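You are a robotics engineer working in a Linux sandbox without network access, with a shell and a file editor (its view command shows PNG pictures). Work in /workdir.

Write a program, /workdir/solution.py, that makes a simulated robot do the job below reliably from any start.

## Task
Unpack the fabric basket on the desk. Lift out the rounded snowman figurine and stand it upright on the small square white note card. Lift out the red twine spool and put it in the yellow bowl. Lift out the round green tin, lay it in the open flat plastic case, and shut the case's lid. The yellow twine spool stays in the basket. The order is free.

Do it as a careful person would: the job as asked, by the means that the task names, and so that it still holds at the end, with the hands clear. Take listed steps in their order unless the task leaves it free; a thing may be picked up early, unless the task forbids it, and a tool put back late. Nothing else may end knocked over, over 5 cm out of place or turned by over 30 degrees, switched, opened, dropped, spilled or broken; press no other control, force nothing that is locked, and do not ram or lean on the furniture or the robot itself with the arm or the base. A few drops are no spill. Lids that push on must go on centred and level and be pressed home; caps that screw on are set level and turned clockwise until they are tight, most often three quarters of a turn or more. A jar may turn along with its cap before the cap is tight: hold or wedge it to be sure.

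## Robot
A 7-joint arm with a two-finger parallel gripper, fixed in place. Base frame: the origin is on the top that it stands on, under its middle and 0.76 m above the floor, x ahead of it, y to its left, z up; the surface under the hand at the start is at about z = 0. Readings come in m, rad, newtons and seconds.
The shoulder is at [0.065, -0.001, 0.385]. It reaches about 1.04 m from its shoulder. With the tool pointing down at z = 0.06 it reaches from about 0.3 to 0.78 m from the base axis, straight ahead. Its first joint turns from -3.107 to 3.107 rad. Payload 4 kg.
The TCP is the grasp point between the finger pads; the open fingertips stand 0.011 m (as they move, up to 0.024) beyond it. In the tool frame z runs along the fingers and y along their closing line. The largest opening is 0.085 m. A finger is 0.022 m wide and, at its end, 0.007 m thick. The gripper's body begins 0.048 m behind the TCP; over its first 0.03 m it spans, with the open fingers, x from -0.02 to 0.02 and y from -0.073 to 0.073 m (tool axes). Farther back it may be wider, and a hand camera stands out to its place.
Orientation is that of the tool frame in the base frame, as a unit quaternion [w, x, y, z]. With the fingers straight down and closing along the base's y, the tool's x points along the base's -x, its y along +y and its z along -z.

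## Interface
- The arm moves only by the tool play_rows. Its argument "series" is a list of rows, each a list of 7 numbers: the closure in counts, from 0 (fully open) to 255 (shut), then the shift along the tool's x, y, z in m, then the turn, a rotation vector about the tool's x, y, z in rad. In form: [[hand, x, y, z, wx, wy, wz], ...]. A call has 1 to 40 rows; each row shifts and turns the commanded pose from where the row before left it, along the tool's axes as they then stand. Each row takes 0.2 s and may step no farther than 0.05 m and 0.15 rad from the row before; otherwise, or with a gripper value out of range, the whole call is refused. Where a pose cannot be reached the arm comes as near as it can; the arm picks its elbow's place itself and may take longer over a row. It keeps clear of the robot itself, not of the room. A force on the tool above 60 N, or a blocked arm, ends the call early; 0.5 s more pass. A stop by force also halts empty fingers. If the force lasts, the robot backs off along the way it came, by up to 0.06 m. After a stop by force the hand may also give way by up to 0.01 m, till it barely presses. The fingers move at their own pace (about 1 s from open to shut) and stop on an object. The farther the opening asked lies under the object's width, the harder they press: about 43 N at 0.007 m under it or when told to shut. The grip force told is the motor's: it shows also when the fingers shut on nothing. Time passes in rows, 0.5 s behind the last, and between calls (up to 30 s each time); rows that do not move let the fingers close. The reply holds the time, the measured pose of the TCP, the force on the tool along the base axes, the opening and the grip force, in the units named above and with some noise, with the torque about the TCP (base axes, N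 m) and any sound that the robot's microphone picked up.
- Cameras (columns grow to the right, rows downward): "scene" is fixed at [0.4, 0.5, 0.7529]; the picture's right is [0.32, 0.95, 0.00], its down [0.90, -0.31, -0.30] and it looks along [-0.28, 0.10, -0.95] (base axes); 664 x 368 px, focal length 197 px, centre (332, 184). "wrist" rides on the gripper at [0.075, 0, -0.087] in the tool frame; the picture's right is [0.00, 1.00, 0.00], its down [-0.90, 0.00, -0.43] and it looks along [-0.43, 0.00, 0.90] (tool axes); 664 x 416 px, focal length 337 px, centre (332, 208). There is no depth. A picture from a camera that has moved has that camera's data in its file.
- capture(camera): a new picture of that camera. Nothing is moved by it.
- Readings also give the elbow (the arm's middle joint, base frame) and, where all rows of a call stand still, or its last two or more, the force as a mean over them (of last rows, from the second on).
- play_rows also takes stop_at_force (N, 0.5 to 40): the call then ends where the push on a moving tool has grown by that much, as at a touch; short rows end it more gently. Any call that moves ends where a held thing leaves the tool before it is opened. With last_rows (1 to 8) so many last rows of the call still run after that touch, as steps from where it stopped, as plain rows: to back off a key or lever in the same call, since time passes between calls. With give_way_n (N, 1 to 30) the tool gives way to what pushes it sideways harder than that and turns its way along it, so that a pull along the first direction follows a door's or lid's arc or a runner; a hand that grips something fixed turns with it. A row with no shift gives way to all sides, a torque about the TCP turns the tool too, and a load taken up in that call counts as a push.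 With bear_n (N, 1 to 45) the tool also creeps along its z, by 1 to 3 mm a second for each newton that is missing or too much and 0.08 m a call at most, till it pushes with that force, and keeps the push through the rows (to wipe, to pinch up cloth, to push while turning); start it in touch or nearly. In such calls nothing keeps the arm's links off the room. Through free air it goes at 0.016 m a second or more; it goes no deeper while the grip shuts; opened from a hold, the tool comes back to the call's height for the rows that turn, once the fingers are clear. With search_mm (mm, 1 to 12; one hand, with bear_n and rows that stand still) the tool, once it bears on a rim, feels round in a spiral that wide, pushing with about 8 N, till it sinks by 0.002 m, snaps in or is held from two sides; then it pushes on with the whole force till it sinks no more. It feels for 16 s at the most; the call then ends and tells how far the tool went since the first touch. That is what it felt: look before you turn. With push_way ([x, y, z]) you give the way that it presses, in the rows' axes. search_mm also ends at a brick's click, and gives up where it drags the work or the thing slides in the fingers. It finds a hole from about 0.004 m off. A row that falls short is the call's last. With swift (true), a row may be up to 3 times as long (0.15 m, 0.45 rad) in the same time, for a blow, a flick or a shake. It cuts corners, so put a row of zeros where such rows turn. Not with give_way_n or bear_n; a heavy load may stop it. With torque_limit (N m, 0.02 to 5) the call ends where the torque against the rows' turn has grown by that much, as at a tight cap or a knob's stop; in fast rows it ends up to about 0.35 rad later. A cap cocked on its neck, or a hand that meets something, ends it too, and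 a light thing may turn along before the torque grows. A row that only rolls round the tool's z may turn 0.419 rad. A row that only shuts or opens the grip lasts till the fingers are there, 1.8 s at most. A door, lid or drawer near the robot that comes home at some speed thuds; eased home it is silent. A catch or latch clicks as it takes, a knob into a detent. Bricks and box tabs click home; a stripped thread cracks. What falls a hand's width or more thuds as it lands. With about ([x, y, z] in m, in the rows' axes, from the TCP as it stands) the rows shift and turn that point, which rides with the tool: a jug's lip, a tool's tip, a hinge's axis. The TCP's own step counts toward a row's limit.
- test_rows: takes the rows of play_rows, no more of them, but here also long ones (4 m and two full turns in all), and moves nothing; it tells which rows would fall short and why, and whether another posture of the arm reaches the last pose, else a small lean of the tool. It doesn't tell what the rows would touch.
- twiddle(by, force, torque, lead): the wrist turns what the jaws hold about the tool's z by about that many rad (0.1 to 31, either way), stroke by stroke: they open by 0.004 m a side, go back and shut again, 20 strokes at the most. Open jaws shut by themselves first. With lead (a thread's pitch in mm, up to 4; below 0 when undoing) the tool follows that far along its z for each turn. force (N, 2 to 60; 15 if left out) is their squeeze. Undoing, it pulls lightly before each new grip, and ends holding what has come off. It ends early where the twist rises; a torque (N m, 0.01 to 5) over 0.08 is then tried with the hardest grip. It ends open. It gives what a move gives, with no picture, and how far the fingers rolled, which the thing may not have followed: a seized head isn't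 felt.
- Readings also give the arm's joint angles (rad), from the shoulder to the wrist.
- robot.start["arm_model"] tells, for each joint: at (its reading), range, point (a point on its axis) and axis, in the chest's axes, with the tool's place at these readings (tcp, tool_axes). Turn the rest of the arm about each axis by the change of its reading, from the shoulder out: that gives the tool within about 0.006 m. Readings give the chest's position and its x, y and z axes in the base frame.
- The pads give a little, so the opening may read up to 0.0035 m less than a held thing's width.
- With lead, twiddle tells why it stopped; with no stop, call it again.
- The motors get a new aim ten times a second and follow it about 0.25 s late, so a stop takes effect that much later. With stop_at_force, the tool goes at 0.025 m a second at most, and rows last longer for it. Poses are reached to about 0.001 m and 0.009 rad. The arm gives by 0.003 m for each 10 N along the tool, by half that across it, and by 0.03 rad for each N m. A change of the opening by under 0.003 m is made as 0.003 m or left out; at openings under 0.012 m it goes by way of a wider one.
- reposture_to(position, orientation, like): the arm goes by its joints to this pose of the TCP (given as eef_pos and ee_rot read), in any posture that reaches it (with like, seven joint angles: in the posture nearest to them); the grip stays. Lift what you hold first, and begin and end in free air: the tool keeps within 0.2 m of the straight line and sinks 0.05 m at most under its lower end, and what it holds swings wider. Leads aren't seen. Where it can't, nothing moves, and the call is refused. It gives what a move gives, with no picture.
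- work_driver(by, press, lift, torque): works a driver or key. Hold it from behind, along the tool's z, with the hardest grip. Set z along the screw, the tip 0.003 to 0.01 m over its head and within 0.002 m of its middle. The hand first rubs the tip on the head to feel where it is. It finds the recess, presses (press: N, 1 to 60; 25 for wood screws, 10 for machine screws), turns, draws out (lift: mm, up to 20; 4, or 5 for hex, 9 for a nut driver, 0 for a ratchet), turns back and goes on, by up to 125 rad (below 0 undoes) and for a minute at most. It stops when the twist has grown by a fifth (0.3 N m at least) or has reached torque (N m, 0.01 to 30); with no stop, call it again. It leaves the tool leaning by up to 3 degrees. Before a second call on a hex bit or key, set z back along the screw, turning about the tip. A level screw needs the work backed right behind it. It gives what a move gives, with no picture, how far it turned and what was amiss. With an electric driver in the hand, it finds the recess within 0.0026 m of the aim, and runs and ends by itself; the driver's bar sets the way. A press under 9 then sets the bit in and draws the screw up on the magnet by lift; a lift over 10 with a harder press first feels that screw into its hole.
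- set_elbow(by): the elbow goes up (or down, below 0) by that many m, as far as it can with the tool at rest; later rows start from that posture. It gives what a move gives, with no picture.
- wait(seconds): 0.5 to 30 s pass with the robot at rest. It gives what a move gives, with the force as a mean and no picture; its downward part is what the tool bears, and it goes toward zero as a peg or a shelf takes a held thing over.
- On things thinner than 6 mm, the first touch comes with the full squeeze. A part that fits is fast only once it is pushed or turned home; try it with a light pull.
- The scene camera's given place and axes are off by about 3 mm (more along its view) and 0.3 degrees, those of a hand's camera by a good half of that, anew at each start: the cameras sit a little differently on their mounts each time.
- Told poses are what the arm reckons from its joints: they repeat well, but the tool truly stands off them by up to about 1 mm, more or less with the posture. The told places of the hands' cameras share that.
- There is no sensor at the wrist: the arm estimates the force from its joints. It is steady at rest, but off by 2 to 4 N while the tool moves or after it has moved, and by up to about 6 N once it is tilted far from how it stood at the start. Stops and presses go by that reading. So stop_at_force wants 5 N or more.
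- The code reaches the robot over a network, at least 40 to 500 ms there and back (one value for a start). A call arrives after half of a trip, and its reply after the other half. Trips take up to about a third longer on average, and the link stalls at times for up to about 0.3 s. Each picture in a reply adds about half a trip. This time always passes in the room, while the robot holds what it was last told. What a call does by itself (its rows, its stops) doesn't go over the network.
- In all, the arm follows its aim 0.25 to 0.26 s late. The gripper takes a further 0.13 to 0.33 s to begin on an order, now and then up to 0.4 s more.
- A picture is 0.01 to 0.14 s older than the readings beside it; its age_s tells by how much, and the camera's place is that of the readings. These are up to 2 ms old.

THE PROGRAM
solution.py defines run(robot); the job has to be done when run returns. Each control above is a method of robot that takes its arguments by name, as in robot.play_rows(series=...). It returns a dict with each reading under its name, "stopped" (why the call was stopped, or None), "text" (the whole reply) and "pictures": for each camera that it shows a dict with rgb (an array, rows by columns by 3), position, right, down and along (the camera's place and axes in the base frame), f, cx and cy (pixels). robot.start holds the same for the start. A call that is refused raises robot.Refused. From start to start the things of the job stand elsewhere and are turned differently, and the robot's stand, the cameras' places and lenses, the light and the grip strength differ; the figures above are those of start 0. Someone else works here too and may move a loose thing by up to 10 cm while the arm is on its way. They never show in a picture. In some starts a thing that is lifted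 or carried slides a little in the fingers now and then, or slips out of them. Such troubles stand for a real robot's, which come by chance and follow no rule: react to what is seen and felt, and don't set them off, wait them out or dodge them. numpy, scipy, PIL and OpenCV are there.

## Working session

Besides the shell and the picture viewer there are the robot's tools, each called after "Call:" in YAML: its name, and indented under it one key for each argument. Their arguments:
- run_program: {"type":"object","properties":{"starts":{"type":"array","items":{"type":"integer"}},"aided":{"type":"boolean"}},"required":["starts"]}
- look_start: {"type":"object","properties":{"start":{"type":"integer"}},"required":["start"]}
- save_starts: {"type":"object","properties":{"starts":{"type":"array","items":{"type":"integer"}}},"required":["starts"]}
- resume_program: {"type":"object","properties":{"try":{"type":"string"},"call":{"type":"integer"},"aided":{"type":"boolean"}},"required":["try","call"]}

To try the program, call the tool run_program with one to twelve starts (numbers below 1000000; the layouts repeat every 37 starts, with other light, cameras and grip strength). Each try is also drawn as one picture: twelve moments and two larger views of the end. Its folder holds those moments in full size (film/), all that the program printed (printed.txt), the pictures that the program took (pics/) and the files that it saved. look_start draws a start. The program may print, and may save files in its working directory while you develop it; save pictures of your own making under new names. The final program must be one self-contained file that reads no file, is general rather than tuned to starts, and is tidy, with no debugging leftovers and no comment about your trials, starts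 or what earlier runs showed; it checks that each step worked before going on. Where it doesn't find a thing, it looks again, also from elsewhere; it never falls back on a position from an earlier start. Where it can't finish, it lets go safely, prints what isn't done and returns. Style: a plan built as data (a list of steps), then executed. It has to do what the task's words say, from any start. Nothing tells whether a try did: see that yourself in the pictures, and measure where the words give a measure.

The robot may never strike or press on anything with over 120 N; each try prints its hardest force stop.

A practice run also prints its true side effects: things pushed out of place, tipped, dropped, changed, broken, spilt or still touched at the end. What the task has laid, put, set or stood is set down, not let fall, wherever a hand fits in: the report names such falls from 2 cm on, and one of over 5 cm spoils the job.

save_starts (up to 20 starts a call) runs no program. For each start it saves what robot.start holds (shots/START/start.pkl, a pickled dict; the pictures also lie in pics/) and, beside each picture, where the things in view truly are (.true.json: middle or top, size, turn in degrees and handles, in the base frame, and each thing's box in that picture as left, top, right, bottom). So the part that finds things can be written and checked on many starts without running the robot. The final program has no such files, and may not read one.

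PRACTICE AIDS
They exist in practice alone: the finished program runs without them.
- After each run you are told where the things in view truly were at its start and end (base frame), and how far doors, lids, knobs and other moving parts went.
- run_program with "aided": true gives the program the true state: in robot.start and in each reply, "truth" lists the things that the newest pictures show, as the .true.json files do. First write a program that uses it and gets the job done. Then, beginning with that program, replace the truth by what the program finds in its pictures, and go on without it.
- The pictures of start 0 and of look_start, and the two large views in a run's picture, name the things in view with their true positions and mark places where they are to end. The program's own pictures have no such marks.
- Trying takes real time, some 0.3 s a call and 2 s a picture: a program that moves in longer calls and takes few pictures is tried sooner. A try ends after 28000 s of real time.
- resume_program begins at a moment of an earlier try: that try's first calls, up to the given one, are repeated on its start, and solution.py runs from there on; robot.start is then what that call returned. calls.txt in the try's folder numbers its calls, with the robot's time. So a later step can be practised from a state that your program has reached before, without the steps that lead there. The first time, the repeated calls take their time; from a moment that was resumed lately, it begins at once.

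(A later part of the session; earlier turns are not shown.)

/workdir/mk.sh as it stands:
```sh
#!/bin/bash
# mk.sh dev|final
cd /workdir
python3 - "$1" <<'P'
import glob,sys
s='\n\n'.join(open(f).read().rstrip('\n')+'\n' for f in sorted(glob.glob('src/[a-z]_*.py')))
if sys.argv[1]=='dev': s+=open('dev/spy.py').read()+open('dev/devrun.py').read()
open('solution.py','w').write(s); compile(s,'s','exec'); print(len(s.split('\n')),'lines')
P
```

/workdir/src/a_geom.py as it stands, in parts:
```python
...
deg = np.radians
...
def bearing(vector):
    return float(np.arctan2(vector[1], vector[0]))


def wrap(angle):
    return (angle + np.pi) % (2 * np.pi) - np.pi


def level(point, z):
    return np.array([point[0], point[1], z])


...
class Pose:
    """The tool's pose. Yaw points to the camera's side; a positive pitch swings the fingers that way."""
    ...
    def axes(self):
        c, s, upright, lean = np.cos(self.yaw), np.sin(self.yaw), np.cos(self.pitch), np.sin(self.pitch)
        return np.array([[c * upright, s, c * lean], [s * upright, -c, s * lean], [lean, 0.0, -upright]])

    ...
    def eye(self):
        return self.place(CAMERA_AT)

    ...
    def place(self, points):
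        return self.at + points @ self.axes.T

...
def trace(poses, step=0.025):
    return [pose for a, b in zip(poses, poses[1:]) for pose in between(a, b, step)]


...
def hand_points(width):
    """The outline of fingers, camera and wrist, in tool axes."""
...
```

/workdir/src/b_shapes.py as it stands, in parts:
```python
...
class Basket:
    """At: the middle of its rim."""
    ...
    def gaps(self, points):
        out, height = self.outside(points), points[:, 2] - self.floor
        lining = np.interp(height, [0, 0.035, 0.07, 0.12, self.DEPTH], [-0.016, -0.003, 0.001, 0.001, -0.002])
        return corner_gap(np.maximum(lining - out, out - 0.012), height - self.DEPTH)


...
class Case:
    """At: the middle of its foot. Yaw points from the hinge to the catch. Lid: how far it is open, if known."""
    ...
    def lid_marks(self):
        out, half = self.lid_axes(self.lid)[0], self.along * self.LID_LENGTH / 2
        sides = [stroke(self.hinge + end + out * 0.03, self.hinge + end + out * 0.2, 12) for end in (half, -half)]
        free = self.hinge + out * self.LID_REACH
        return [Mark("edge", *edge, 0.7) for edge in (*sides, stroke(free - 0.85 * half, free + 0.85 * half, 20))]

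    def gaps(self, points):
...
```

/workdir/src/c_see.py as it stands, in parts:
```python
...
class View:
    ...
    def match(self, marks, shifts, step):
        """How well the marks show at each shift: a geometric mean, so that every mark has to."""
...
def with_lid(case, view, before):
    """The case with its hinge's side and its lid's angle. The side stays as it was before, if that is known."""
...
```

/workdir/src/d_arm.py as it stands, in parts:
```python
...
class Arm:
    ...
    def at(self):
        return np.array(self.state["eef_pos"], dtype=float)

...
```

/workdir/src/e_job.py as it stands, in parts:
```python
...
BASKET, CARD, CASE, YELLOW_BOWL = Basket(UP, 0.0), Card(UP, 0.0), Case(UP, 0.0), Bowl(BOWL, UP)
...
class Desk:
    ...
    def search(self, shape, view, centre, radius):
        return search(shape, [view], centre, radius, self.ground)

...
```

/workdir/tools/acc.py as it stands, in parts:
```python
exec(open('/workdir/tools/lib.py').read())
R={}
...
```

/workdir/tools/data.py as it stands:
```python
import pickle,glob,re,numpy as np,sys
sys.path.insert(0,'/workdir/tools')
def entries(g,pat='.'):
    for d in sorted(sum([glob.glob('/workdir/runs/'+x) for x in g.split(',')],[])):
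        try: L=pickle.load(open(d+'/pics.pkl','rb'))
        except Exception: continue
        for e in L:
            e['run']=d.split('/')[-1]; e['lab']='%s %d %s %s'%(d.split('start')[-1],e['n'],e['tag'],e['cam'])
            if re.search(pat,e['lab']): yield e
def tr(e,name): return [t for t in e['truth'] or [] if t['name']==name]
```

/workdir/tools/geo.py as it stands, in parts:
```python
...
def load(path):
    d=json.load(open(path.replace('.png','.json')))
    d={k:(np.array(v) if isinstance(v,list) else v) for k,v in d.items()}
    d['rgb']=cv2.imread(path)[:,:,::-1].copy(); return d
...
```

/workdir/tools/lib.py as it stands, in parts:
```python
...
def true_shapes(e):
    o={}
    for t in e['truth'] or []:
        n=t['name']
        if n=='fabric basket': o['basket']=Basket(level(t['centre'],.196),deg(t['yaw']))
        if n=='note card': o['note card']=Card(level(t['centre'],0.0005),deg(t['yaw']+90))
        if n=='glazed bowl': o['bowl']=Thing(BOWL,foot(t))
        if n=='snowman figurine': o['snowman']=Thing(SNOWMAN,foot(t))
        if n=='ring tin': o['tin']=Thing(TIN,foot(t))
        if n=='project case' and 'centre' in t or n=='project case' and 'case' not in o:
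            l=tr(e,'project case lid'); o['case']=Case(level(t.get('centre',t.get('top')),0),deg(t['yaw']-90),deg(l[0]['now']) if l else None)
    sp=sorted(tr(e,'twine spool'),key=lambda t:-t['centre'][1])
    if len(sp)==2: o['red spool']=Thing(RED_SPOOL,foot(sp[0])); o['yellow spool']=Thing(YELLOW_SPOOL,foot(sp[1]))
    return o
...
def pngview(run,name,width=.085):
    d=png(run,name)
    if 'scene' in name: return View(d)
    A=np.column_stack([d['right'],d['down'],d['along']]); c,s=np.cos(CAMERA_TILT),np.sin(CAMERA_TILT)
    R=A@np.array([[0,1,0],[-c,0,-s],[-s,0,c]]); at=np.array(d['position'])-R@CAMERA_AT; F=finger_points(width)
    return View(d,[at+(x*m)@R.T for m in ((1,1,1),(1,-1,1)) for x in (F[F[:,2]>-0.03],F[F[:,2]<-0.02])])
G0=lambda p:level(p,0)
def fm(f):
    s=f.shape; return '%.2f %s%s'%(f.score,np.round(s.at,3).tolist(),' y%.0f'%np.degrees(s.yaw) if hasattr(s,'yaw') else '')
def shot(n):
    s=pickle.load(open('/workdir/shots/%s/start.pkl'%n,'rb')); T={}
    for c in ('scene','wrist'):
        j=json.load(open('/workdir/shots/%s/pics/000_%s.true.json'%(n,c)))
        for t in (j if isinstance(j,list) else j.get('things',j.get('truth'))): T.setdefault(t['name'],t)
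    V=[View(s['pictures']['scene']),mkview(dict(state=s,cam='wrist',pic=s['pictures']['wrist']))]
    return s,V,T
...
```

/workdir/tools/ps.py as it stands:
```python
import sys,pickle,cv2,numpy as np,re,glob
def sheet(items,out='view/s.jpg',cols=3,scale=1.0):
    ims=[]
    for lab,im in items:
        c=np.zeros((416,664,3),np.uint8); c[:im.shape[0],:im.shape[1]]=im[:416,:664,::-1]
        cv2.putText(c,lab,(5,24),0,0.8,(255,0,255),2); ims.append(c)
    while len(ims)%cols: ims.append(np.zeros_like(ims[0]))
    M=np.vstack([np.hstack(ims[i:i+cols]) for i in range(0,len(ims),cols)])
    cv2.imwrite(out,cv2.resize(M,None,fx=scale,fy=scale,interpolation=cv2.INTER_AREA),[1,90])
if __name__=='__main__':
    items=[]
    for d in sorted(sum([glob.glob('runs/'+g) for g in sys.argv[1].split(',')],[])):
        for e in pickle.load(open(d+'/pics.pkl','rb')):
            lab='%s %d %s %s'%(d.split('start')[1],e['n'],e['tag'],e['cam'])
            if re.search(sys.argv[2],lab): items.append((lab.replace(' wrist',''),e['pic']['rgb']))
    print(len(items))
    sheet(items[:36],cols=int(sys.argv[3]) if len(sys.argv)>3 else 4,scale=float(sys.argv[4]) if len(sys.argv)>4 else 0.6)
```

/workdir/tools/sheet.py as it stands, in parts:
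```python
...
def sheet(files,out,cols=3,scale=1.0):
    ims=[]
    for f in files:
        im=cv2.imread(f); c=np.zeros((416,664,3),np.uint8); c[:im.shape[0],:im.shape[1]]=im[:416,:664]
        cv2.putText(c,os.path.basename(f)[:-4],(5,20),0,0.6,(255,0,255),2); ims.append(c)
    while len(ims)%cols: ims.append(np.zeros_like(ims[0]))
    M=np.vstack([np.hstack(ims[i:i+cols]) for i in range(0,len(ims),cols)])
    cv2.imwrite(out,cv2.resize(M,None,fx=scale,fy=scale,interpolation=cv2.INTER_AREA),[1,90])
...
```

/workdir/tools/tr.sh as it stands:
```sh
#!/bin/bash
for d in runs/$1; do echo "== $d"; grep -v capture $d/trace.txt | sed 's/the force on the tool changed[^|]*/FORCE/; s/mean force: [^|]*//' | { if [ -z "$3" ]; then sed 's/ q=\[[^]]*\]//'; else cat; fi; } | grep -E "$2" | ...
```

```bash
cd /workdir && cat > tools/ct.py <<'P'
exec(open('/workdir/tools/lib.py').read())
out=[]
for d in sorted(glob.glob('/workdir/runs/01[2-8]_*')+glob.glob('/workdir/runs/02*')):
    if not os.path.exists(d+'/trace.txt'): continue
    n=int(d.split('start')[1])%37; T=shot(n)[2]
    b=np.array(T['fabric basket']['centre']) if 'fabric basket' in T else np.array(T['note card']['centre'])-(.244,-.004,0)
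    B=Basket(level(b,.196),deg(135)); g=None; prev=None
    for l in open(d+'/trace.txt'):
        m=re.search(r'plan_grasp .* yaw (\S+) pitch (\S+)',l)
        if m: g=(deg(float(m[1])),deg(float(m[2])))
        m=re.match(r'(\d+) play pick:(\w+) t=\S+ p=(\[.*?\]) F=(\[.*?\]) w=(\S+)',l)
        if m and g:
            p=Pose(np.array(eval(m[3])),*g); w=float(m[5]); hit='force on the tool changed' in l
            if prev is not None and p.at[2]<prev.at[2]-.005 and p.at[2]<.2:
                H=hand_points(round(w,3)); way=[p] if hit else trace([prev,p],.002)
                P=np.vstack([q.place(H) for q in way]); G=B.gaps(P); i=G.argmin(); loc=(P[i]-B.at)@B.axes.T
                out.append((hit,round(G[i]*1e3,1),d.split('/')[-1].replace('start',''),m[1],m[2],np.round(H[i%len(H)]*1e3).astype(int).tolist(),'ang %.0f z %.3f'%(np.degrees(bearing(loc)),P[i][2])))
            prev=p
print(*[o[1:] for o in out if o[0]],sep='\n'); print('free'); print(*sorted(o[1:] for o in out if not o[0])[:14],sep='\n')
P
python3 tools/ct.py | sed "s/np.float64//g; s/[(),']//g"
```

```text
-0.1 013_74 65 spool [-54 14 -84] ang -96 z 0.196
-0.2 013_74 76 spool [-54 14 -84] ang -96 z 0.196
-0.1 013_74 87 spool [-54 14 -84] ang -96 z 0.196
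-0.9 013_80 76 spool [-48 -28 -84] ang -65 z 0.195
-0.6 013_80 87 spool [-48 -28 -84] ang -64 z 0.195
-0.5 013_80 98 spool [-48 -28 -84] ang -65 z 0.195
-0.4 013_80 109 spool [-48 -28 -84] ang -66 z 0.196
-0.6 013_80 120 spool [-48 -28 -84] ang -64 z 0.195
-0.7 013_80 131 spool [-48 -28 -84] ang -64 z 0.195
0.6 013_80 140 tin [-14 -70 -33] ang 13 z 0.193
-0.7 013_80 149 tin [-14 -70 -33] ang 13 z 0.194
-2.0 013_80 158 tin [-14 -70 -33] ang 13 z 0.194
-1.7 013_80 167 tin [-14 -70 -33] ang 12 z 0.194
-1.3 013_80 176 tin [-14 -70 -33] ang 12 z 0.194
-1.8 013_80 185 tin [-14 -70 -33] ang 12 z 0.194
2.4 016_87 159 tin [-14 -72 -39] ang 16 z 0.198
-0.1 022_302 54 spool [-48 -28 -84] ang -62 z 0.195
1.7 022_309 34 spool [14 65 -34] ang -18 z 0.194
free
1.3 016_87 181 tin [-14 -72 -39] ang 16 z 0.107
1.6 022_302 36 spool [-48 -28 -109] ang -61 z 0.196
1.7 016_87 168 tin [-14 -72 -39] ang 10 z 0.195
1.9 022_302 52 spool [-14 -66 -66] ang -92 z 0.196
2.0 018_21 83 tin [-11 49 12] ang 83 z 0.046
3.0 022_200 54 spool [-48 -28 -109] ang -62 z 0.196
3.1 016_87 179 tin [-14 -72 -39] ang 8 z 0.195
3.3 013_74 98 spool [-54 -14 -109] ang -107 z 0.195
3.5 018_26 76 tin [-11 49 12] ang 83 z 0.048
3.5 018_26 90 tin [-14 72 -39] ang 97 z 0.098
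3.6 013_86 82 tin [-48 28 -84] ang 66 z 0.142
3.6 022_302 18 spool [-48 -28 -84] ang -63 z 0.166
4.0 013_86 52 spool [-48 -28 -84] ang -67 z 0.164
4.1 013_84 58 spool [-48 -28 -84] ang -67 z 0.169
```

```bash
cd /workdir && ./mk.sh final && awk 'length>120' solution.py | wc -l && grep -c -E 'Spy|pickle|truth' solution.py; cp solution.py dev/final_023.py
```

```text
1329 lines
0
0
```

Call:
run_program:
  starts: [422,423,426,427,429,430,432,415]

```text
start 422: the program ran to its end; ended at 295 s after 120 calls; force stops 0; side effects: none; picture: runs/023_start422/film.png
truly, at the start (base frame, m): snowman figurine middle [0.46, 0.134, 0.109], turned 135.0 degrees; note card middle [0.64, 0.138, 0.0], turned 170.0 degrees; twine spool middle [0.396, 0.205, 0.068], turned 135.0 degrees; glazed bowl middle [0.608, 0.283, 0.026], turned 135.0 degrees; ring tin middle [0.339, 0.141, 0.049], turned 135.0 degrees; project case top [0.25, 0.422, 0.003], turned 45.0 degrees; project case lid middle [0.184, 0.487, 0.163], turned to 80.0 degrees (shut 0.0, open 88.0); fabric basket middle [0.396, 0.141, 0.113], turned 135.0 degrees; twine spool middle [0.396, 0.071, 0.068], turned 135.0 degrees; floor lamp neck middle [0.865, 0.247, 0.45], turned to -0.0 degrees (shut -100.0, open 0.0); pocket folder middle [0.382, 0.149, 0.028], turned 52.0 degrees; pocket folder middle [0.385, 0.159, 0.022], turned 48.0 degrees; pocket folder middle [0.403, 0.163, 0.016], turned 44.0 degrees; pocket folder middle [0.4, 0.173, 0.01], turned 50.0 degrees; floor lamp power button middle [0.859, 0.265, 0.225], slid to -0.0 (shut 0.0, open 0.002); pocket folder middle [0.403, 0.184, 0.004], turned 42.0 degrees
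truly, at the end (base frame, m): snowman figurine middle [0.642, 0.138, 0.073], turned 141.0 degrees; note card middle [0.64, 0.138, 0.0], turned 170.0 degrees; twine spool middle [0.608, 0.281, 0.038], turned -153.0 degrees; glazed bowl middle [0.608, 0.283, 0.026], turned 135.0 degrees; ring tin middle [0.215, 0.385, 0.028], turned 107.0 degrees; project case top [0.25, 0.422, 0.003], turned 45.0 degrees; project case lid middle [0.251, 0.421, 0.053], turned to -0.0 degrees (shut 0.0, open 88.0); fabric basket middle [0.396, 0.142, 0.113], turned 135.0 degrees; twine spool middle [0.396, 0.071, 0.068], turned 135.0 degrees; pocket folder middle [0.382, 0.149, 0.028], turned 52.0 degrees; pocket folder middle [0.385, 0.159, 0.022], turned 48.0 degrees; pocket folder middle [0.403, 0.163, 0.016], turned 44.0 degrees; pocket folder middle [0.4, 0.173, 0.01], turned 50.0 degrees; pocket folder middle [0.403, 0.184, 0.004], turned 42.0 degrees; tab box middle [0.491, 0.35, 0.028], turned 55.0 degrees; floor lamp neck middle [0.865, 0.247, 0.45], turned to -0.0 degrees (shut -100.0, open 0.0)
truly, parts that move: project case lid turns from 0 (shut) to 88 (open) degrees: 80 at the start, -0 to 80 on the way, -0 at the end; floor lamp neck turns from -100 (shut) to 0 (open) degrees: -0 at the start, -0 to -0 on the way, -0 at the end; floor lamp power button slides from 0 (shut) to 2 (open) mm: -0 at the start, -0 to -0 on the way, -0 at the end
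the job is done

start 423: the program ran to its end; ended at 290 s after 109 calls; force stops 0; side effects: none; picture: runs/023_start423/film.png
truly, at the start (base frame, m): snowman figurine middle [0.389, 0.205, 0.109], turned 135.0 degrees; note card middle [0.569, 0.209, 0.0], turned 170.0 degrees; twine spool middle [0.325, 0.276, 0.068], turned 135.0 degrees; glazed bowl middle [0.518, 0.361, 0.026], turned -44.0 degrees; ring tin middle [0.269, 0.212, 0.049], turned 135.0 degrees; project case top [0.179, 0.493, 0.003], turned 45.0 degrees; project case lid middle [0.114, 0.558, 0.163], turned to 80.0 degrees (shut 0.0, open 88.0); grey curtain middle [0.042, 0.583, 0.672], its own corners [[-0.184, 0.385, 0.041], [0.237, 0.794, 0.037], [0.192, 0.77, 1.305], [-0.144, 0.434, 1.305]], 3% lying open; paper pad middle [0.158, 0.472, 0.01], turned 51.0 degrees; project case middle [0.179, 0.493, 0.025], turned 45.0 degrees; eraser middle [-0.042, 0.325, 0.005], turned 165.0 degrees
truly, at the end (base frame, m): snowman figurine middle [0.568, 0.208, 0.073], turned 138.0 degrees; note card middle [0.569, 0.209, 0.0], turned 170.0 degrees; twine spool middle [0.519, 0.364, 0.038], turned -162.0 degrees; glazed bowl middle [0.518, 0.361, 0.026], turned -44.0 degrees; ring tin middle [0.186, 0.484, 0.028], turned 105.0 degrees; project case top [0.179, 0.493, 0.003], turned 45.0 degrees; project case lid middle [0.18, 0.492, 0.053], turned to 0.0 degrees (shut 0.0, open 88.0); fabric basket middle [0.325, 0.212, 0.113], turned 135.0 degrees; twine spool middle [0.325, 0.141, 0.068], turned 135.0 degrees; pocket folder middle [0.311, 0.219, 0.028], turned 52.0 degrees; pocket folder middle [0.315, 0.23, 0.022], turned 48.0 degrees; pocket folder middle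 [0.332, 0.233, 0.016], turned 44.0 degrees; pocket folder middle [0.329, 0.244, 0.01], turned 50.0 degrees; pocket folder middle [0.332, 0.255, 0.004], turned 42.0 degrees; tab box middle [0.421, 0.421, 0.028], turned 55.0 degrees; floor lamp neck middle [0.795, 0.317, 0.45], turned to -0.0 degrees (shut -100.0, open 0.0)
truly, parts that move: project case lid turns from 0 (shut) to 88 (open) degrees: 80 at the start, 0 to 80 on the way, 0 at the end; floor lamp neck turns from -100 (shut) to 0 (open) degrees: -0 at the start, -0 to -0 on the way, -0 at the end
the job is done

start 426: the program ran to its end; ended at 1199 s after 337 calls; force stops 0; side effects: none; picture: runs/023_start426/film.png
truly, at the start (base frame, m): snowman figurine middle [0.389, 0.276, 0.109], turned 135.0 degrees; note card middle [0.569, 0.279, 0.0], turned 170.0 degrees; twine spool middle [0.325, 0.346, 0.068], turned 135.0 degrees; glazed bowl middle [0.537, 0.424, 0.026], turned 135.0 degrees; ring tin middle [0.269, 0.283, 0.049], turned 135.0 degrees; project case lid middle [0.114, 0.629, 0.163], turned to 80.0 degrees (shut 0.0, open 88.0); fabric basket middle [0.325, 0.283, 0.113], turned 135.0 degrees; floor lamp neck middle [0.795, 0.388, 0.45], turned to -0.0 degrees (shut -100.0, open 0.0); twine spool middle [0.325, 0.212, 0.068], turned 135.0 degrees
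truly, at the end (base frame, m): snowman figurine middle [0.569, 0.279, 0.073], turned 118.0 degrees; note card middle [0.569, 0.279, 0.0], turned 170.0 degrees; twine spool middle [0.371, 0.262, 0.059], turned -151.0 degrees; glazed bowl middle [0.537, 0.424, 0.026], turned 135.0 degrees; ring tin middle [0.19, 0.555, 0.028], turned 105.0 degrees; project case lid middle [0.18, 0.563, 0.053], turned to -0.0 degrees (shut 0.0, open 88.0); twine spool middle [0.325, 0.212, 0.068], turned 135.0 degrees; fabric basket middle [0.325, 0.283, 0.113], turned 135.0 degrees; pocket folder middle [0.311, 0.29, 0.028], turned 52.0 degrees; pocket folder middle [0.315, 0.301, 0.022], turned 48.0 degrees; pocket folder middle [0.332, 0.304, 0.016], turned 44.0 degrees; pocket folder middle [0.329, 0.315, 0.01], turned 50.0 degrees; pocket folder middle [0.332, 0.325, 0.004], turned 42.0 degrees
truly, parts that move: project case lid turns from 0 (shut) to 88 (open) degrees: 80 at the start, -0 to 80 on the way, -0 at the end; floor lamp neck turns from -100 (shut) to 0 (open) degrees: -0 at the start, -0 to -0 on the way, -0 at the end
trouble: the red spool has moved
trouble: the red spool was not found
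trouble: the red spool was not found
trouble: the red spool was not found
trouble: the red spool was not found
trouble: the red spool was not found
trouble: the red spool was not found
trouble: the red spool was not found
trouble: the red spool was not found
trouble: the red spool was not found
not done: put the red spool in the bowl; see that the spool is still in the bowl

start 427: the program ran to its end; ended at 371 s after 127 calls; force stops 1, the hardest at 60 N; side effects: none; picture: runs/023_start427/film.png
truly, at the start (base frame, m): snowman figurine middle [0.46, 0.205, 0.109], turned 135.0 degrees; note card middle [0.64, 0.209, 0.0], turned 170.0 degrees; twine spool middle [0.396, 0.276, 0.068], turned 135.0 degrees; glazed bowl middle [0.608, 0.354, 0.026], turned 135.0 degrees; ring tin middle [0.339, 0.212, 0.049], turned 135.0 degrees; project case top [0.25, 0.493, 0.003], turned 45.0 degrees; project case lid middle [0.184, 0.558, 0.163], turned to 80.0 degrees (shut 0.0, open 88.0); fabric basket middle [0.396, 0.212, 0.113], turned 135.0 degrees; twine spool middle [0.396, 0.141, 0.068], turned 135.0 degrees; pocket folder middle [0.382, 0.219, 0.028], turned 52.0 degrees; pocket folder middle [0.385, 0.23, 0.022], turned 48.0 degrees; pocket folder middle [0.403, 0.233, 0.016], turned 44.0 degrees; pocket folder middle [0.4, 0.244, 0.01], turned 50.0 degrees; tab box middle [0.491, 0.421, 0.028], turned 55.0 degrees; pocket folder middle [0.403, 0.255, 0.004], turned 42.0 degrees
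truly, at the end (base frame, m): snowman figurine middle [0.639, 0.21, 0.073], turned 135.0 degrees; note card middle [0.64, 0.209, 0.0], turned 170.0 degrees; twine spool middle [0.606, 0.356, 0.038], turned 138.0 degrees; glazed bowl middle [0.608, 0.354, 0.026], turned 135.0 degrees; ring tin middle [0.258, 0.483, 0.028], turned 110.0 degrees; project case top [0.25, 0.493, 0.003], turned 45.0 degrees; project case lid middle [0.251, 0.492, 0.053], turned to -0.0 degrees (shut 0.0, open 88.0); fabric basket middle [0.396, 0.212, 0.113], turned 135.0 degrees; twine spool middle [0.396, 0.141, 0.068], turned 135.0 degrees; pocket folder middle [0.382, 0.219, 0.028], turned 52.0 degrees; pocket folder middle [0.385, 0.23, 0.022], turned 48.0 degrees; pocket folder middle [0.403, 0.233, 0.016], turned 44.0 degrees; pocket folder middle [0.4, 0.244, 0.01], turned 50.0 degrees; pocket folder middle [0.403, 0.255, 0.004], turned 42.0 degrees; tab box middle [0.491, 0.421, 0.028], turned 55.0 degrees; floor lamp neck middle [0.865, 0.317, 0.45], turned to -0.0 degrees (shut -100.0, open 0.0)
truly, parts that move: project case lid turns from 0 (shut) to 88 (open) degrees: 80 at the start, -0 to 80 on the way, -0 at the end; floor lamp neck turns from -100 (shut) to 0 (open) degrees: -0 at the start, -0 to -0 on the way, -0 at the end
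trouble: the red spool has moved
the job is done

start 429: the program ran to its end; ended at 361 s after 138 calls; force stops 0; side effects: none; picture: runs/023_start429/film.png
truly, at the start (base frame, m): snowman figurine middle [0.424, 0.24, 0.109], turned 135.0 degrees; note card middle [0.605, 0.244, 0.0], turned 170.0 degrees; twine spool middle [0.361, 0.311, 0.068], turned 135.0 degrees; glazed bowl middle [0.573, 0.389, 0.026], turned 135.0 degrees; ring tin middle [0.304, 0.247, 0.049], turned 135.0 degrees; project case top [0.214, 0.528, 0.003], turned 45.0 degrees; project case lid middle [0.149, 0.593, 0.163], turned to 80.0 degrees (shut 0.0, open 88.0); fabric basket middle [0.361, 0.247, 0.113], turned 135.0 degrees; twine spool middle [0.361, 0.177, 0.068], turned 135.0 degrees
truly, at the end (base frame, m): snowman figurine middle [0.605, 0.243, 0.073], turned 135.0 degrees; note card middle [0.605, 0.244, 0.0], turned 170.0 degrees; twine spool middle [0.572, 0.391, 0.038], turned 135.0 degrees; glazed bowl middle [0.573, 0.389, 0.026], turned 135.0 degrees; ring tin middle [0.223, 0.52, 0.028], turned 105.0 degrees; project case top [0.214, 0.528, 0.003], turned 45.0 degrees; project case lid middle [0.215, 0.527, 0.053], turned to -0.0 degrees (shut 0.0, open 88.0); fabric basket middle [0.361, 0.248, 0.113], turned 135.0 degrees; twine spool middle [0.361, 0.177, 0.068], turned 135.0 degrees; pocket folder middle [0.347, 0.255, 0.028], turned 52.0 degrees; pocket folder middle [0.35, 0.265, 0.022], turned 48.0 degrees; pocket folder middle [0.368, 0.269, 0.016], turned 44.0 degrees; pocket folder middle [0.364, 0.279, 0.01], turned 50.0 degrees; pocket folder middle [0.368, 0.29, 0.004], turned 42.0 degrees; tab box middle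 [0.456, 0.456, 0.028], turned 55.0 degrees; floor lamp neck middle [0.83, 0.353, 0.45], turned to -0.0 degrees (shut -100.0, open 0.0)
truly, parts that move: project case lid turns from 0 (shut) to 88 (open) degrees: 80 at the start, -0 to 80 on the way, -0 at the end; floor lamp neck turns from -100 (shut) to 0 (open) degrees: -0 at the start, -0 to -0 on the way, -0 at the end
the job is done

start 430: the program ran to its end; ended at 280 s after 109 calls; force stops 0; side effects: none; picture: runs/023_start430/film.png
truly, at the start (base frame, m): snowman figurine middle [0.389, 0.276, 0.109], turned 135.0 degrees; note card middle [0.569, 0.279, 0.0], turned 170.0 degrees; twine spool middle [0.325, 0.346, 0.068], turned 135.0 degrees; glazed bowl middle [0.537, 0.424, 0.026], turned 135.0 degrees; ring tin middle [0.269, 0.283, 0.049], turned 135.0 degrees; project case top [0.179, 0.564, 0.003], turned 45.0 degrees; project case lid middle [0.114, 0.629, 0.163], turned to 80.0 degrees (shut 0.0, open 88.0); grey curtain middle [0.041, 0.655, 0.672], its own corners [[-0.183, 0.456, 0.041], [0.237, 0.865, 0.037], [0.192, 0.841, 1.305], [-0.144, 0.505, 1.305]], 3% lying open; grey curtain middle [-0.322, 0.3, 0.674], its own corners [[-0.54, 0.166, 0.045], [-0.18, 0.502, 0.038], [-0.178, 0.468, 1.304], [-0.493, 0.153, 1.305]], 3% lying open; eraser middle [-0.042, 0.396, 0.005], turned 165.0 degrees
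truly, at the end (base frame, m): snowman figurine middle [0.57, 0.283, 0.073], turned 115.0 degrees; note card middle [0.569, 0.279, 0.0], turned 170.0 degrees; twine spool middle [0.539, 0.423, 0.038], turned -154.0 degrees; glazed bowl middle [0.537, 0.424, 0.026], turned 135.0 degrees; ring tin middle [0.189, 0.556, 0.028], turned 110.0 degrees; project case lid middle [0.18, 0.563, 0.053], turned to -0.0 degrees (shut 0.0, open 88.0); fabric basket middle [0.325, 0.283, 0.113], turned 135.0 degrees; twine spool middle [0.325, 0.212, 0.068], turned 135.0 degrees; pocket folder middle [0.311, 0.29, 0.028], turned 52.0 degrees; pocket folder middle [0.315, 0.3, 0.022], turned 48.0 degrees; pocket folder middle [0.332, 0.304, 0.016], turned 44.0 degrees; pocket folder middle [0.329, 0.315, 0.01], turned 50.0 degrees; pocket folder middle [0.332, 0.325, 0.004], turned 42.0 degrees; tab box middle [0.421, 0.491, 0.028], turned 55.0 degrees
truly, parts that move: project case lid turns from 0 (shut) to 88 (open) degrees: 80 at the start, -0 to 80 on the way, -0 at the end
the job is done

start 432: the program ran to its end; ended at 320 s after 127 calls; force stops 0; side effects: none; picture: runs/023_start432/film.png
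truly, at the start (base frame, m): snowman figurine middle [0.354, 0.24, 0.109], turned 135.0 degrees; note card middle [0.534, 0.244, 0.0], turned 170.0 degrees; twine spool middle [0.29, 0.311, 0.068], turned 135.0 degrees; glazed bowl middle [0.502, 0.389, 0.026], turned 135.0 degrees; ring tin middle [0.233, 0.247, 0.049], turned 135.0 degrees; project case top [0.144, 0.528, 0.003], turned 45.0 degrees; project case lid middle [0.078, 0.593, 0.163], turned to 80.0 degrees (shut 0.0, open 88.0); grey curtain middle [0.006, 0.619, 0.672], its own corners [[-0.219, 0.421, 0.041], [0.202, 0.829, 0.037], [0.156, 0.805, 1.305], [-0.18, 0.47, 1.305]], 3% lying open; fabric basket middle [0.29, 0.247, 0.113], turned 135.0 degrees
truly, at the end (base frame, m): snowman figurine middle [0.533, 0.242, 0.073], turned 115.0 degrees; note card middle [0.534, 0.244, 0.0], turned 170.0 degrees; twine spool middle [0.5, 0.389, 0.038], turned -155.0 degrees; glazed bowl middle [0.502, 0.389, 0.026], turned 135.0 degrees; ring tin middle [0.153, 0.516, 0.028], turned 24.0 degrees; project case lid middle [0.144, 0.527, 0.053], turned to -0.0 degrees (shut 0.0, open 88.0); fabric basket middle [0.29, 0.248, 0.113], turned 135.0 degrees; twine spool middle [0.29, 0.177, 0.068], turned 135.0 degrees; pocket folder middle [0.276, 0.255, 0.028], turned 52.0 degrees; pocket folder middle [0.279, 0.265, 0.022], turned 48.0 degrees; pocket folder middle [0.297, 0.269, 0.016], turned 44.0 degrees; pocket folder middle [0.293, 0.279, 0.01], turned 50.0 degrees; pocket folder middle [0.297, 0.29, 0.004], turned 42.0 degrees; tab box middle [0.385, 0.456, 0.028], turned 55.0 degrees; floor lamp neck middle [0.759, 0.353, 0.45], turned to -0.0 degrees (shut -100.0, open 0.0)
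truly, parts that move: project case lid turns from 0 (shut) to 88 (open) degrees: 80 at the start, -0 to 80 on the way, -0 at the end; floor lamp neck turns from -100 (shut) to 0 (open) degrees: -0 at the start, -0 to -0 on the way, -0 at the end
trouble: the tin has moved
the job is done

start 415: the program ran to its end; ended at 857 s after 319 calls; force stops 0; side effects: none; picture: runs/023_start415/film.png
truly, at the start (base frame, m): snowman figurine middle [0.495, 0.17, 0.109], turned 135.0 degrees; note card middle [0.675, 0.173, 0.0], turned 170.0 degrees; twine spool middle [0.431, 0.24, 0.068], turned 135.0 degrees; glazed bowl middle [0.643, 0.318, 0.026], turned 135.0 degrees; ring tin middle [0.375, 0.177, 0.049], turned 135.0 degrees; project case top [0.328, 0.527, 0.003], turned -136.0 degrees; project case lid middle [0.393, 0.462, 0.163], turned to 80.0 degrees (shut 0.0, open 88.0); grey curtain middle [0.147, 0.549, 0.672], its own corners [[-0.077, 0.35, 0.041], [0.343, 0.759, 0.037], [0.298, 0.735, 1.305], [-0.038, 0.399, 1.305]], 3% lying open; fabric basket middle [0.431, 0.177, 0.113], turned 135.0 degrees
truly, at the end (base frame, m): snowman figurine middle [0.673, 0.172, 0.073], turned 138.0 degrees; note card middle [0.675, 0.173, 0.0], turned 170.0 degrees; twine spool middle [0.638, 0.315, 0.038], turned -154.0 degrees; glazed bowl middle [0.643, 0.318, 0.026], turned 135.0 degrees; ring tin middle [0.367, 0.198, 0.049], turned 162.0 degrees; project case top [0.337, 0.524, 0.003], turned -137.0 degrees; project case lid middle [0.39, 0.466, 0.159], turned to 72.6 degrees (shut 0.0, open 88.0); twine spool middle [0.431, 0.103, 0.068], turned 135.0 degrees; fabric basket middle [0.431, 0.174, 0.113], turned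 135.0 degrees; pocket folder middle [0.419, 0.182, 0.028], turned 51.0 degrees; pocket folder middle [0.421, 0.195, 0.022], turned 48.0 degrees; pocket folder middle [0.438, 0.198, 0.016], turned 44.0 degrees; pocket folder middle [0.435, 0.209, 0.01], turned 50.0 degrees; pocket folder middle [0.438, 0.219, 0.004], turned 42.0 degrees
truly, parts that move: project case lid turns from 0 (shut) to 88 (open) degrees: 80 at the start, 26.5 to 80 on the way, 72.6 at the end
trouble: the hand met something on its way
trouble: the hand met something on its way
trouble: the case is not where it was seen
trouble: the case is not where it was seen
trouble: there is no room to set the tin down
trouble: the tin did not come to stand where it should
trouble: the tin slipped out of the fingers
trouble: the case is not where it was seen
trouble: the case was not found
trouble: the case was not found
trouble: the case was not found
trouble: the case was not found
trouble: the case was not found
not done: lay the tin in the case; swing the case's lid down; press the lid home
```

View /workdir/runs/023_start415/film.png

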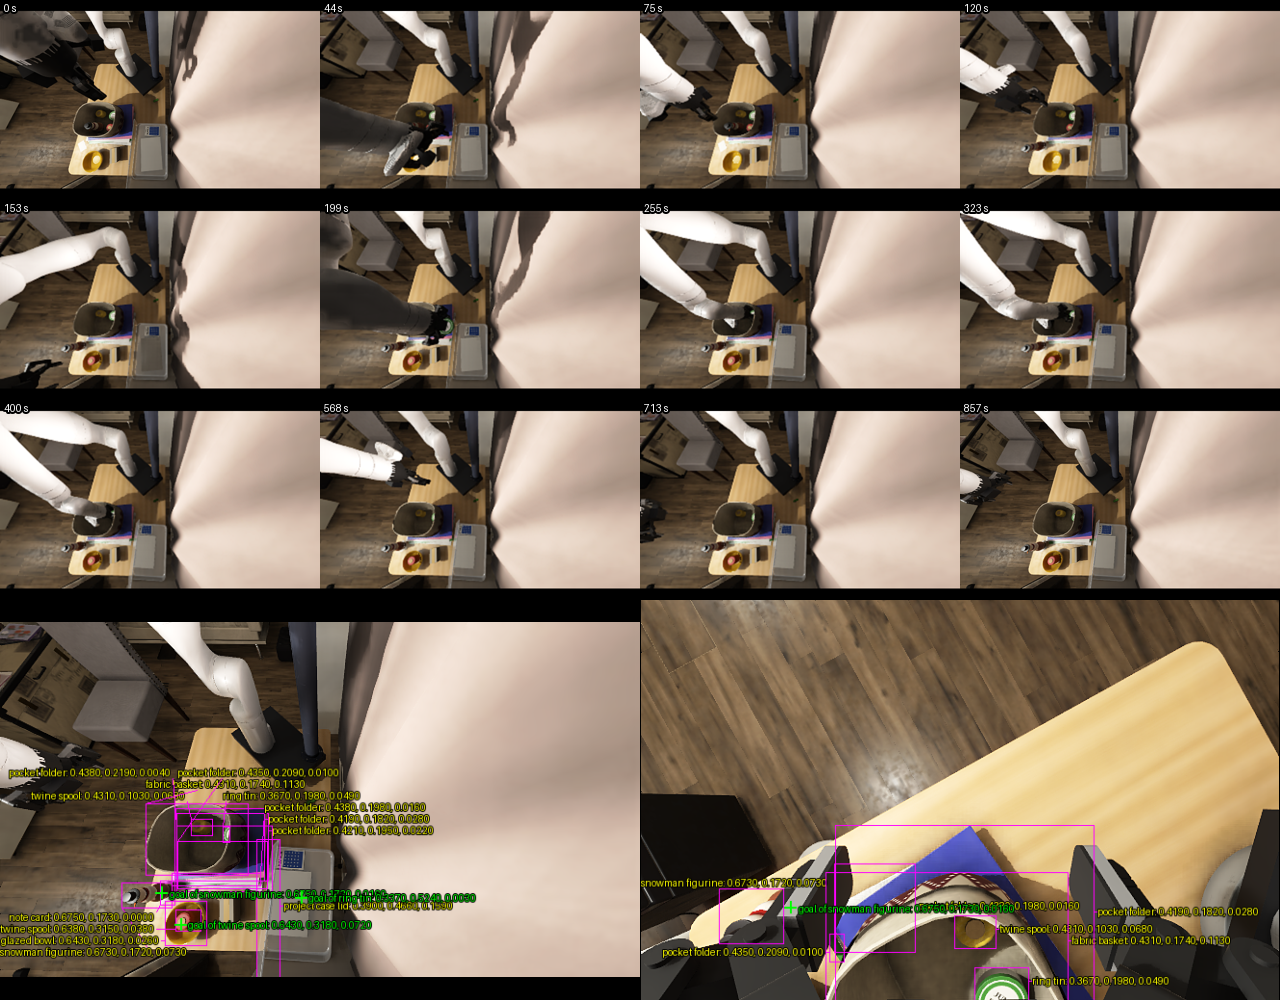

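```bash
cd /workdir && cat > tools/pj.py <<'P'
import sys,glob,json,numpy as np
sys.path.insert(0,'/workdir/tools'); from ps import *
# pj.py RUN from to cols scale : sheet of an unaided run's pictures
r=sys.argv[1]; a,b=int(sys.argv[2]),int(sys.argv[3]); L=[]
for f in sorted(glob.glob('/workdir/runs/%s/pics/*.png'%r)):
    n=int(f.split('/')[-1][:3])
    if a<=n<=b:
        p=json.load(open(f[:-3]+'json'))['position']; L.append(('%d  %.2f %.2f %.2f'%(n,*p),cv2.imread(f)[...,::-1]))
print(len(L)); sheet(L[:24],cols=int(sys.argv[4]),scale=float(sys.argv[5]))
P
ls runs/023_start415/pics | grep png | cut -c1-3 | tr '\n' ' '; python3 tools/pj.py 023_start415 12 130 6 0.38
```

```text
000 000 003 005 007 010 011 014 016 019 022 025 030 032 038 041 044 052 055 060 063 069 071 075 082 085 090 092 098 100 103 105 119 124 126 132 134 136 138 141 143 152 155 159 162 167 169 171 173 176 178 187 189 194 196 202 204 206 208 217 220 224 226 232 234 236 238 240 242 252 255 257 260 262 264 266 268 271 273 275 277 280 282 284 286 288 290 293 295 297 299 301 304 306 308 310 312 314 317 319 321 323 325 327 329 331 334 336 338 340 342 345 347 349 351 353 355 357 360 362 364 28
```

View /workdir/view/s.jpg

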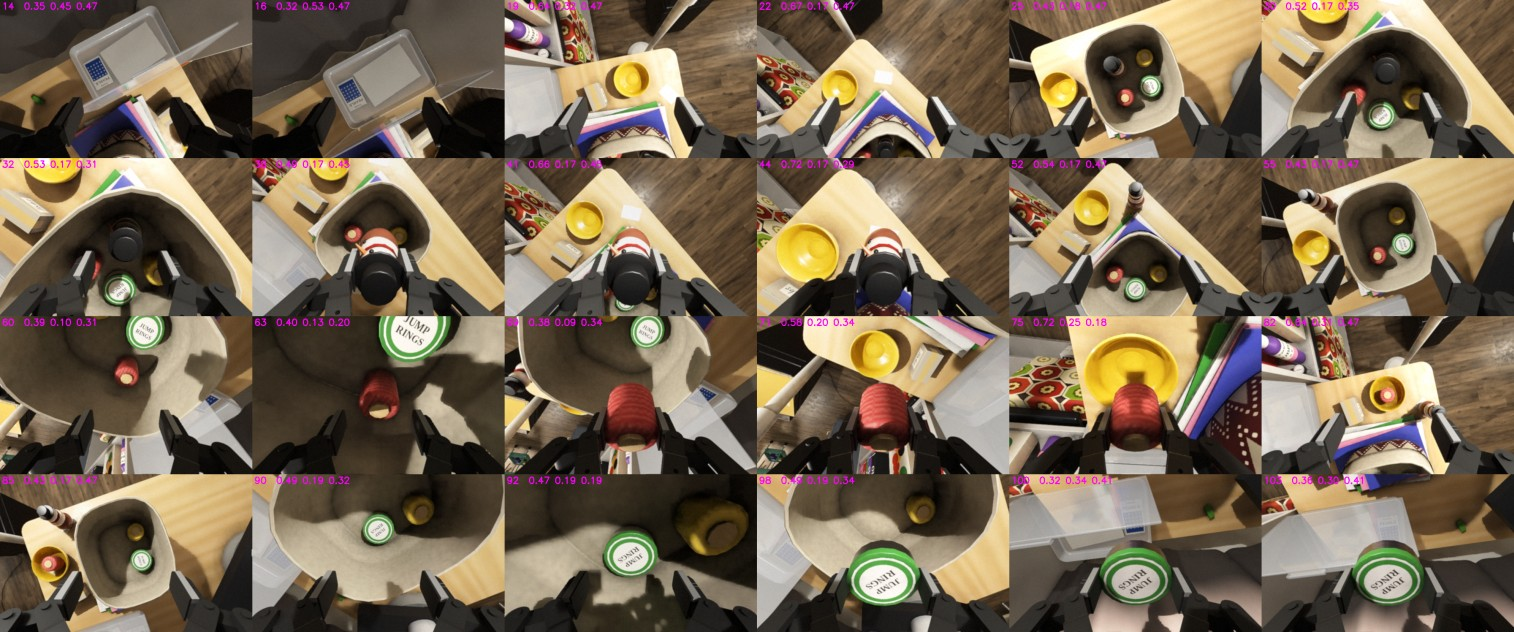

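```bash
cd /workdir && cat > /tmp/a.py <<'P'
exec(open('/workdir/tools/lib.py').read())
def lids(r,n,show=True):
    v=pngview(r,n+'_wrist'); f=search(CASE,[v],level(v.eye,0),.3,G0); c=with_lid(f.shape,v,None)
    S={}
    for k in (0,1):
        y=f.shape.yaw+k*np.pi; s=[(round(float(v.match(Case(f.shape.at,y,deg(l)).lid_marks(),np.zeros((1,3)),.004)[0]),2),l) for l in range(20,92,2)]
        S[round(np.degrees(wrap(y)))]=sorted(s)[::-1][:3]
    print(r[-3:],n,v.eye.round(2),fm(f),'->',round(np.degrees(wrap(c.yaw))),round(np.degrees(c.lid)),S)
for r,ns in (('023_start415',('014','016')),('019_start230',('080',)),('019_start228',('016','019'))):
    for n in ns: lids(r,n)
for r in ('023_start422','023_start427'):
    for p in sorted(glob.glob('runs/%s/pics/01[3-9]_wrist.png'%r))[:2]: lids(r,p.split('/')[-1][:3])
P
python3 /tmp/a.py; sed -n 78,100p runs/023_start415/calls.txt | tr '\n' ';'; python3 - <<'P'
import sys; sys.path.insert(0,'/workdir/tools')
from ps import *
sheet([(n,cv2.imread('runs/023_start415/pics/%s_wrist.png'%n)[...,::-1]) for n in ('016','100','103','105')],cols=2,scale=.9)
P
```

```text
415 014 [0.35 0.45 0.47] 0.42 [0.329, 0.524, 0.0] y135 -> 135 80 {135: [(0.47, 80), (0.37, 90), (0.34, 78)], -45: [(0.31, 64), (0.28, 68), (0.28, 66)]}
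415 016 [0.32 0.53 0.47] 0.46 [0.329, 0.525, 0.0] y135 -> 134 79 {135: [(0.42, 80), (0.37, 78), (0.3, 90)], -45: [(0.34, 76), (0.32, 78), (0.31, 74)]}
230 080 [0.33 0.53 0.47] 0.49 [0.325, 0.528, 0.0] y134 -> 134 80 {134: [(0.49, 80), (0.39, 82), (0.31, 78)], -46: [(0.33, 74), (0.33, 72), (0.31, 78)]}
228 016 [0.36 0.47 0.47] 0.37 [0.221, 0.554, 0.0] y136 -> 136 79 {136: [(0.35, 80), (0.34, 78), (0.28, 76)], -44: [(0.29, 46), (0.27, 54), (0.26, 68)]}
228 019 [0.22 0.55 0.47] 0.45 [0.221, 0.554, 0.0] y136 -> 137 81 {136: [(0.48, 80), (0.37, 78), (0.34, 76)], -44: [(0.33, 72), (0.3, 86), (0.3, 82)]}
422 014 [0.38 0.16 0.47] 0.23 [0.398, 0.184, 0.0] y44 -> 44 78 {44: [(0.32, 78), (0.29, 74), (0.28, 76)], -136: [(0.23, 30), (0.23, 28), (0.23, 26)]}
422 016 [0.26 0.32 0.47] 0.47 [0.251, 0.419, 0.0] y135 -> 135 85 {135: [(0.38, 84), (0.37, 86), (0.26, 82)], -45: [(0.35, 84), (0.35, 82), (0.35, 20)]}
427 015 [0.37 0.23 0.47] 0.29 [0.25, 0.493, 0.0] y135 -> -45 81 {135: [(0.19, 34), (0.19, 32), (0.18, 84)], -45: [(0.2, 90), (0.2, 88), (0.2, 86)]}
427 017 [0.25 0.5  0.47] 0.45 [0.252, 0.491, 0.0] y135 -> -45 81 {135: [(0.29, 40), (0.29, 34), (0.28, 36)], -45: [(0.77, 80), (0.47, 82), (0.39, 74)]}
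78 193.2 s capture;79 196.9 s play_rows;80 197.0 s capture;81 198.9 s play_rows;82 199.1 s capture;83 201.3 s play_rows;84 201.4 s capture;85 203.6 s play_rows;86 205.8 s play_rows;87 208.0 s play_rows;88 211.4 s play_rows;89 218.3 s play_rows;90 221.0 s play_rows;91 222.2 s play_rows;92 223.6 s play_rows;93 226.0 s play_rows;94 227.2 s play_rows;95 232.5 s reposture_to;96 232.6 s capture;97 233.8 s play_rows;98 242.3 s reposture_to;99 243.5 s play_rows;100 243.6 s capture;
```

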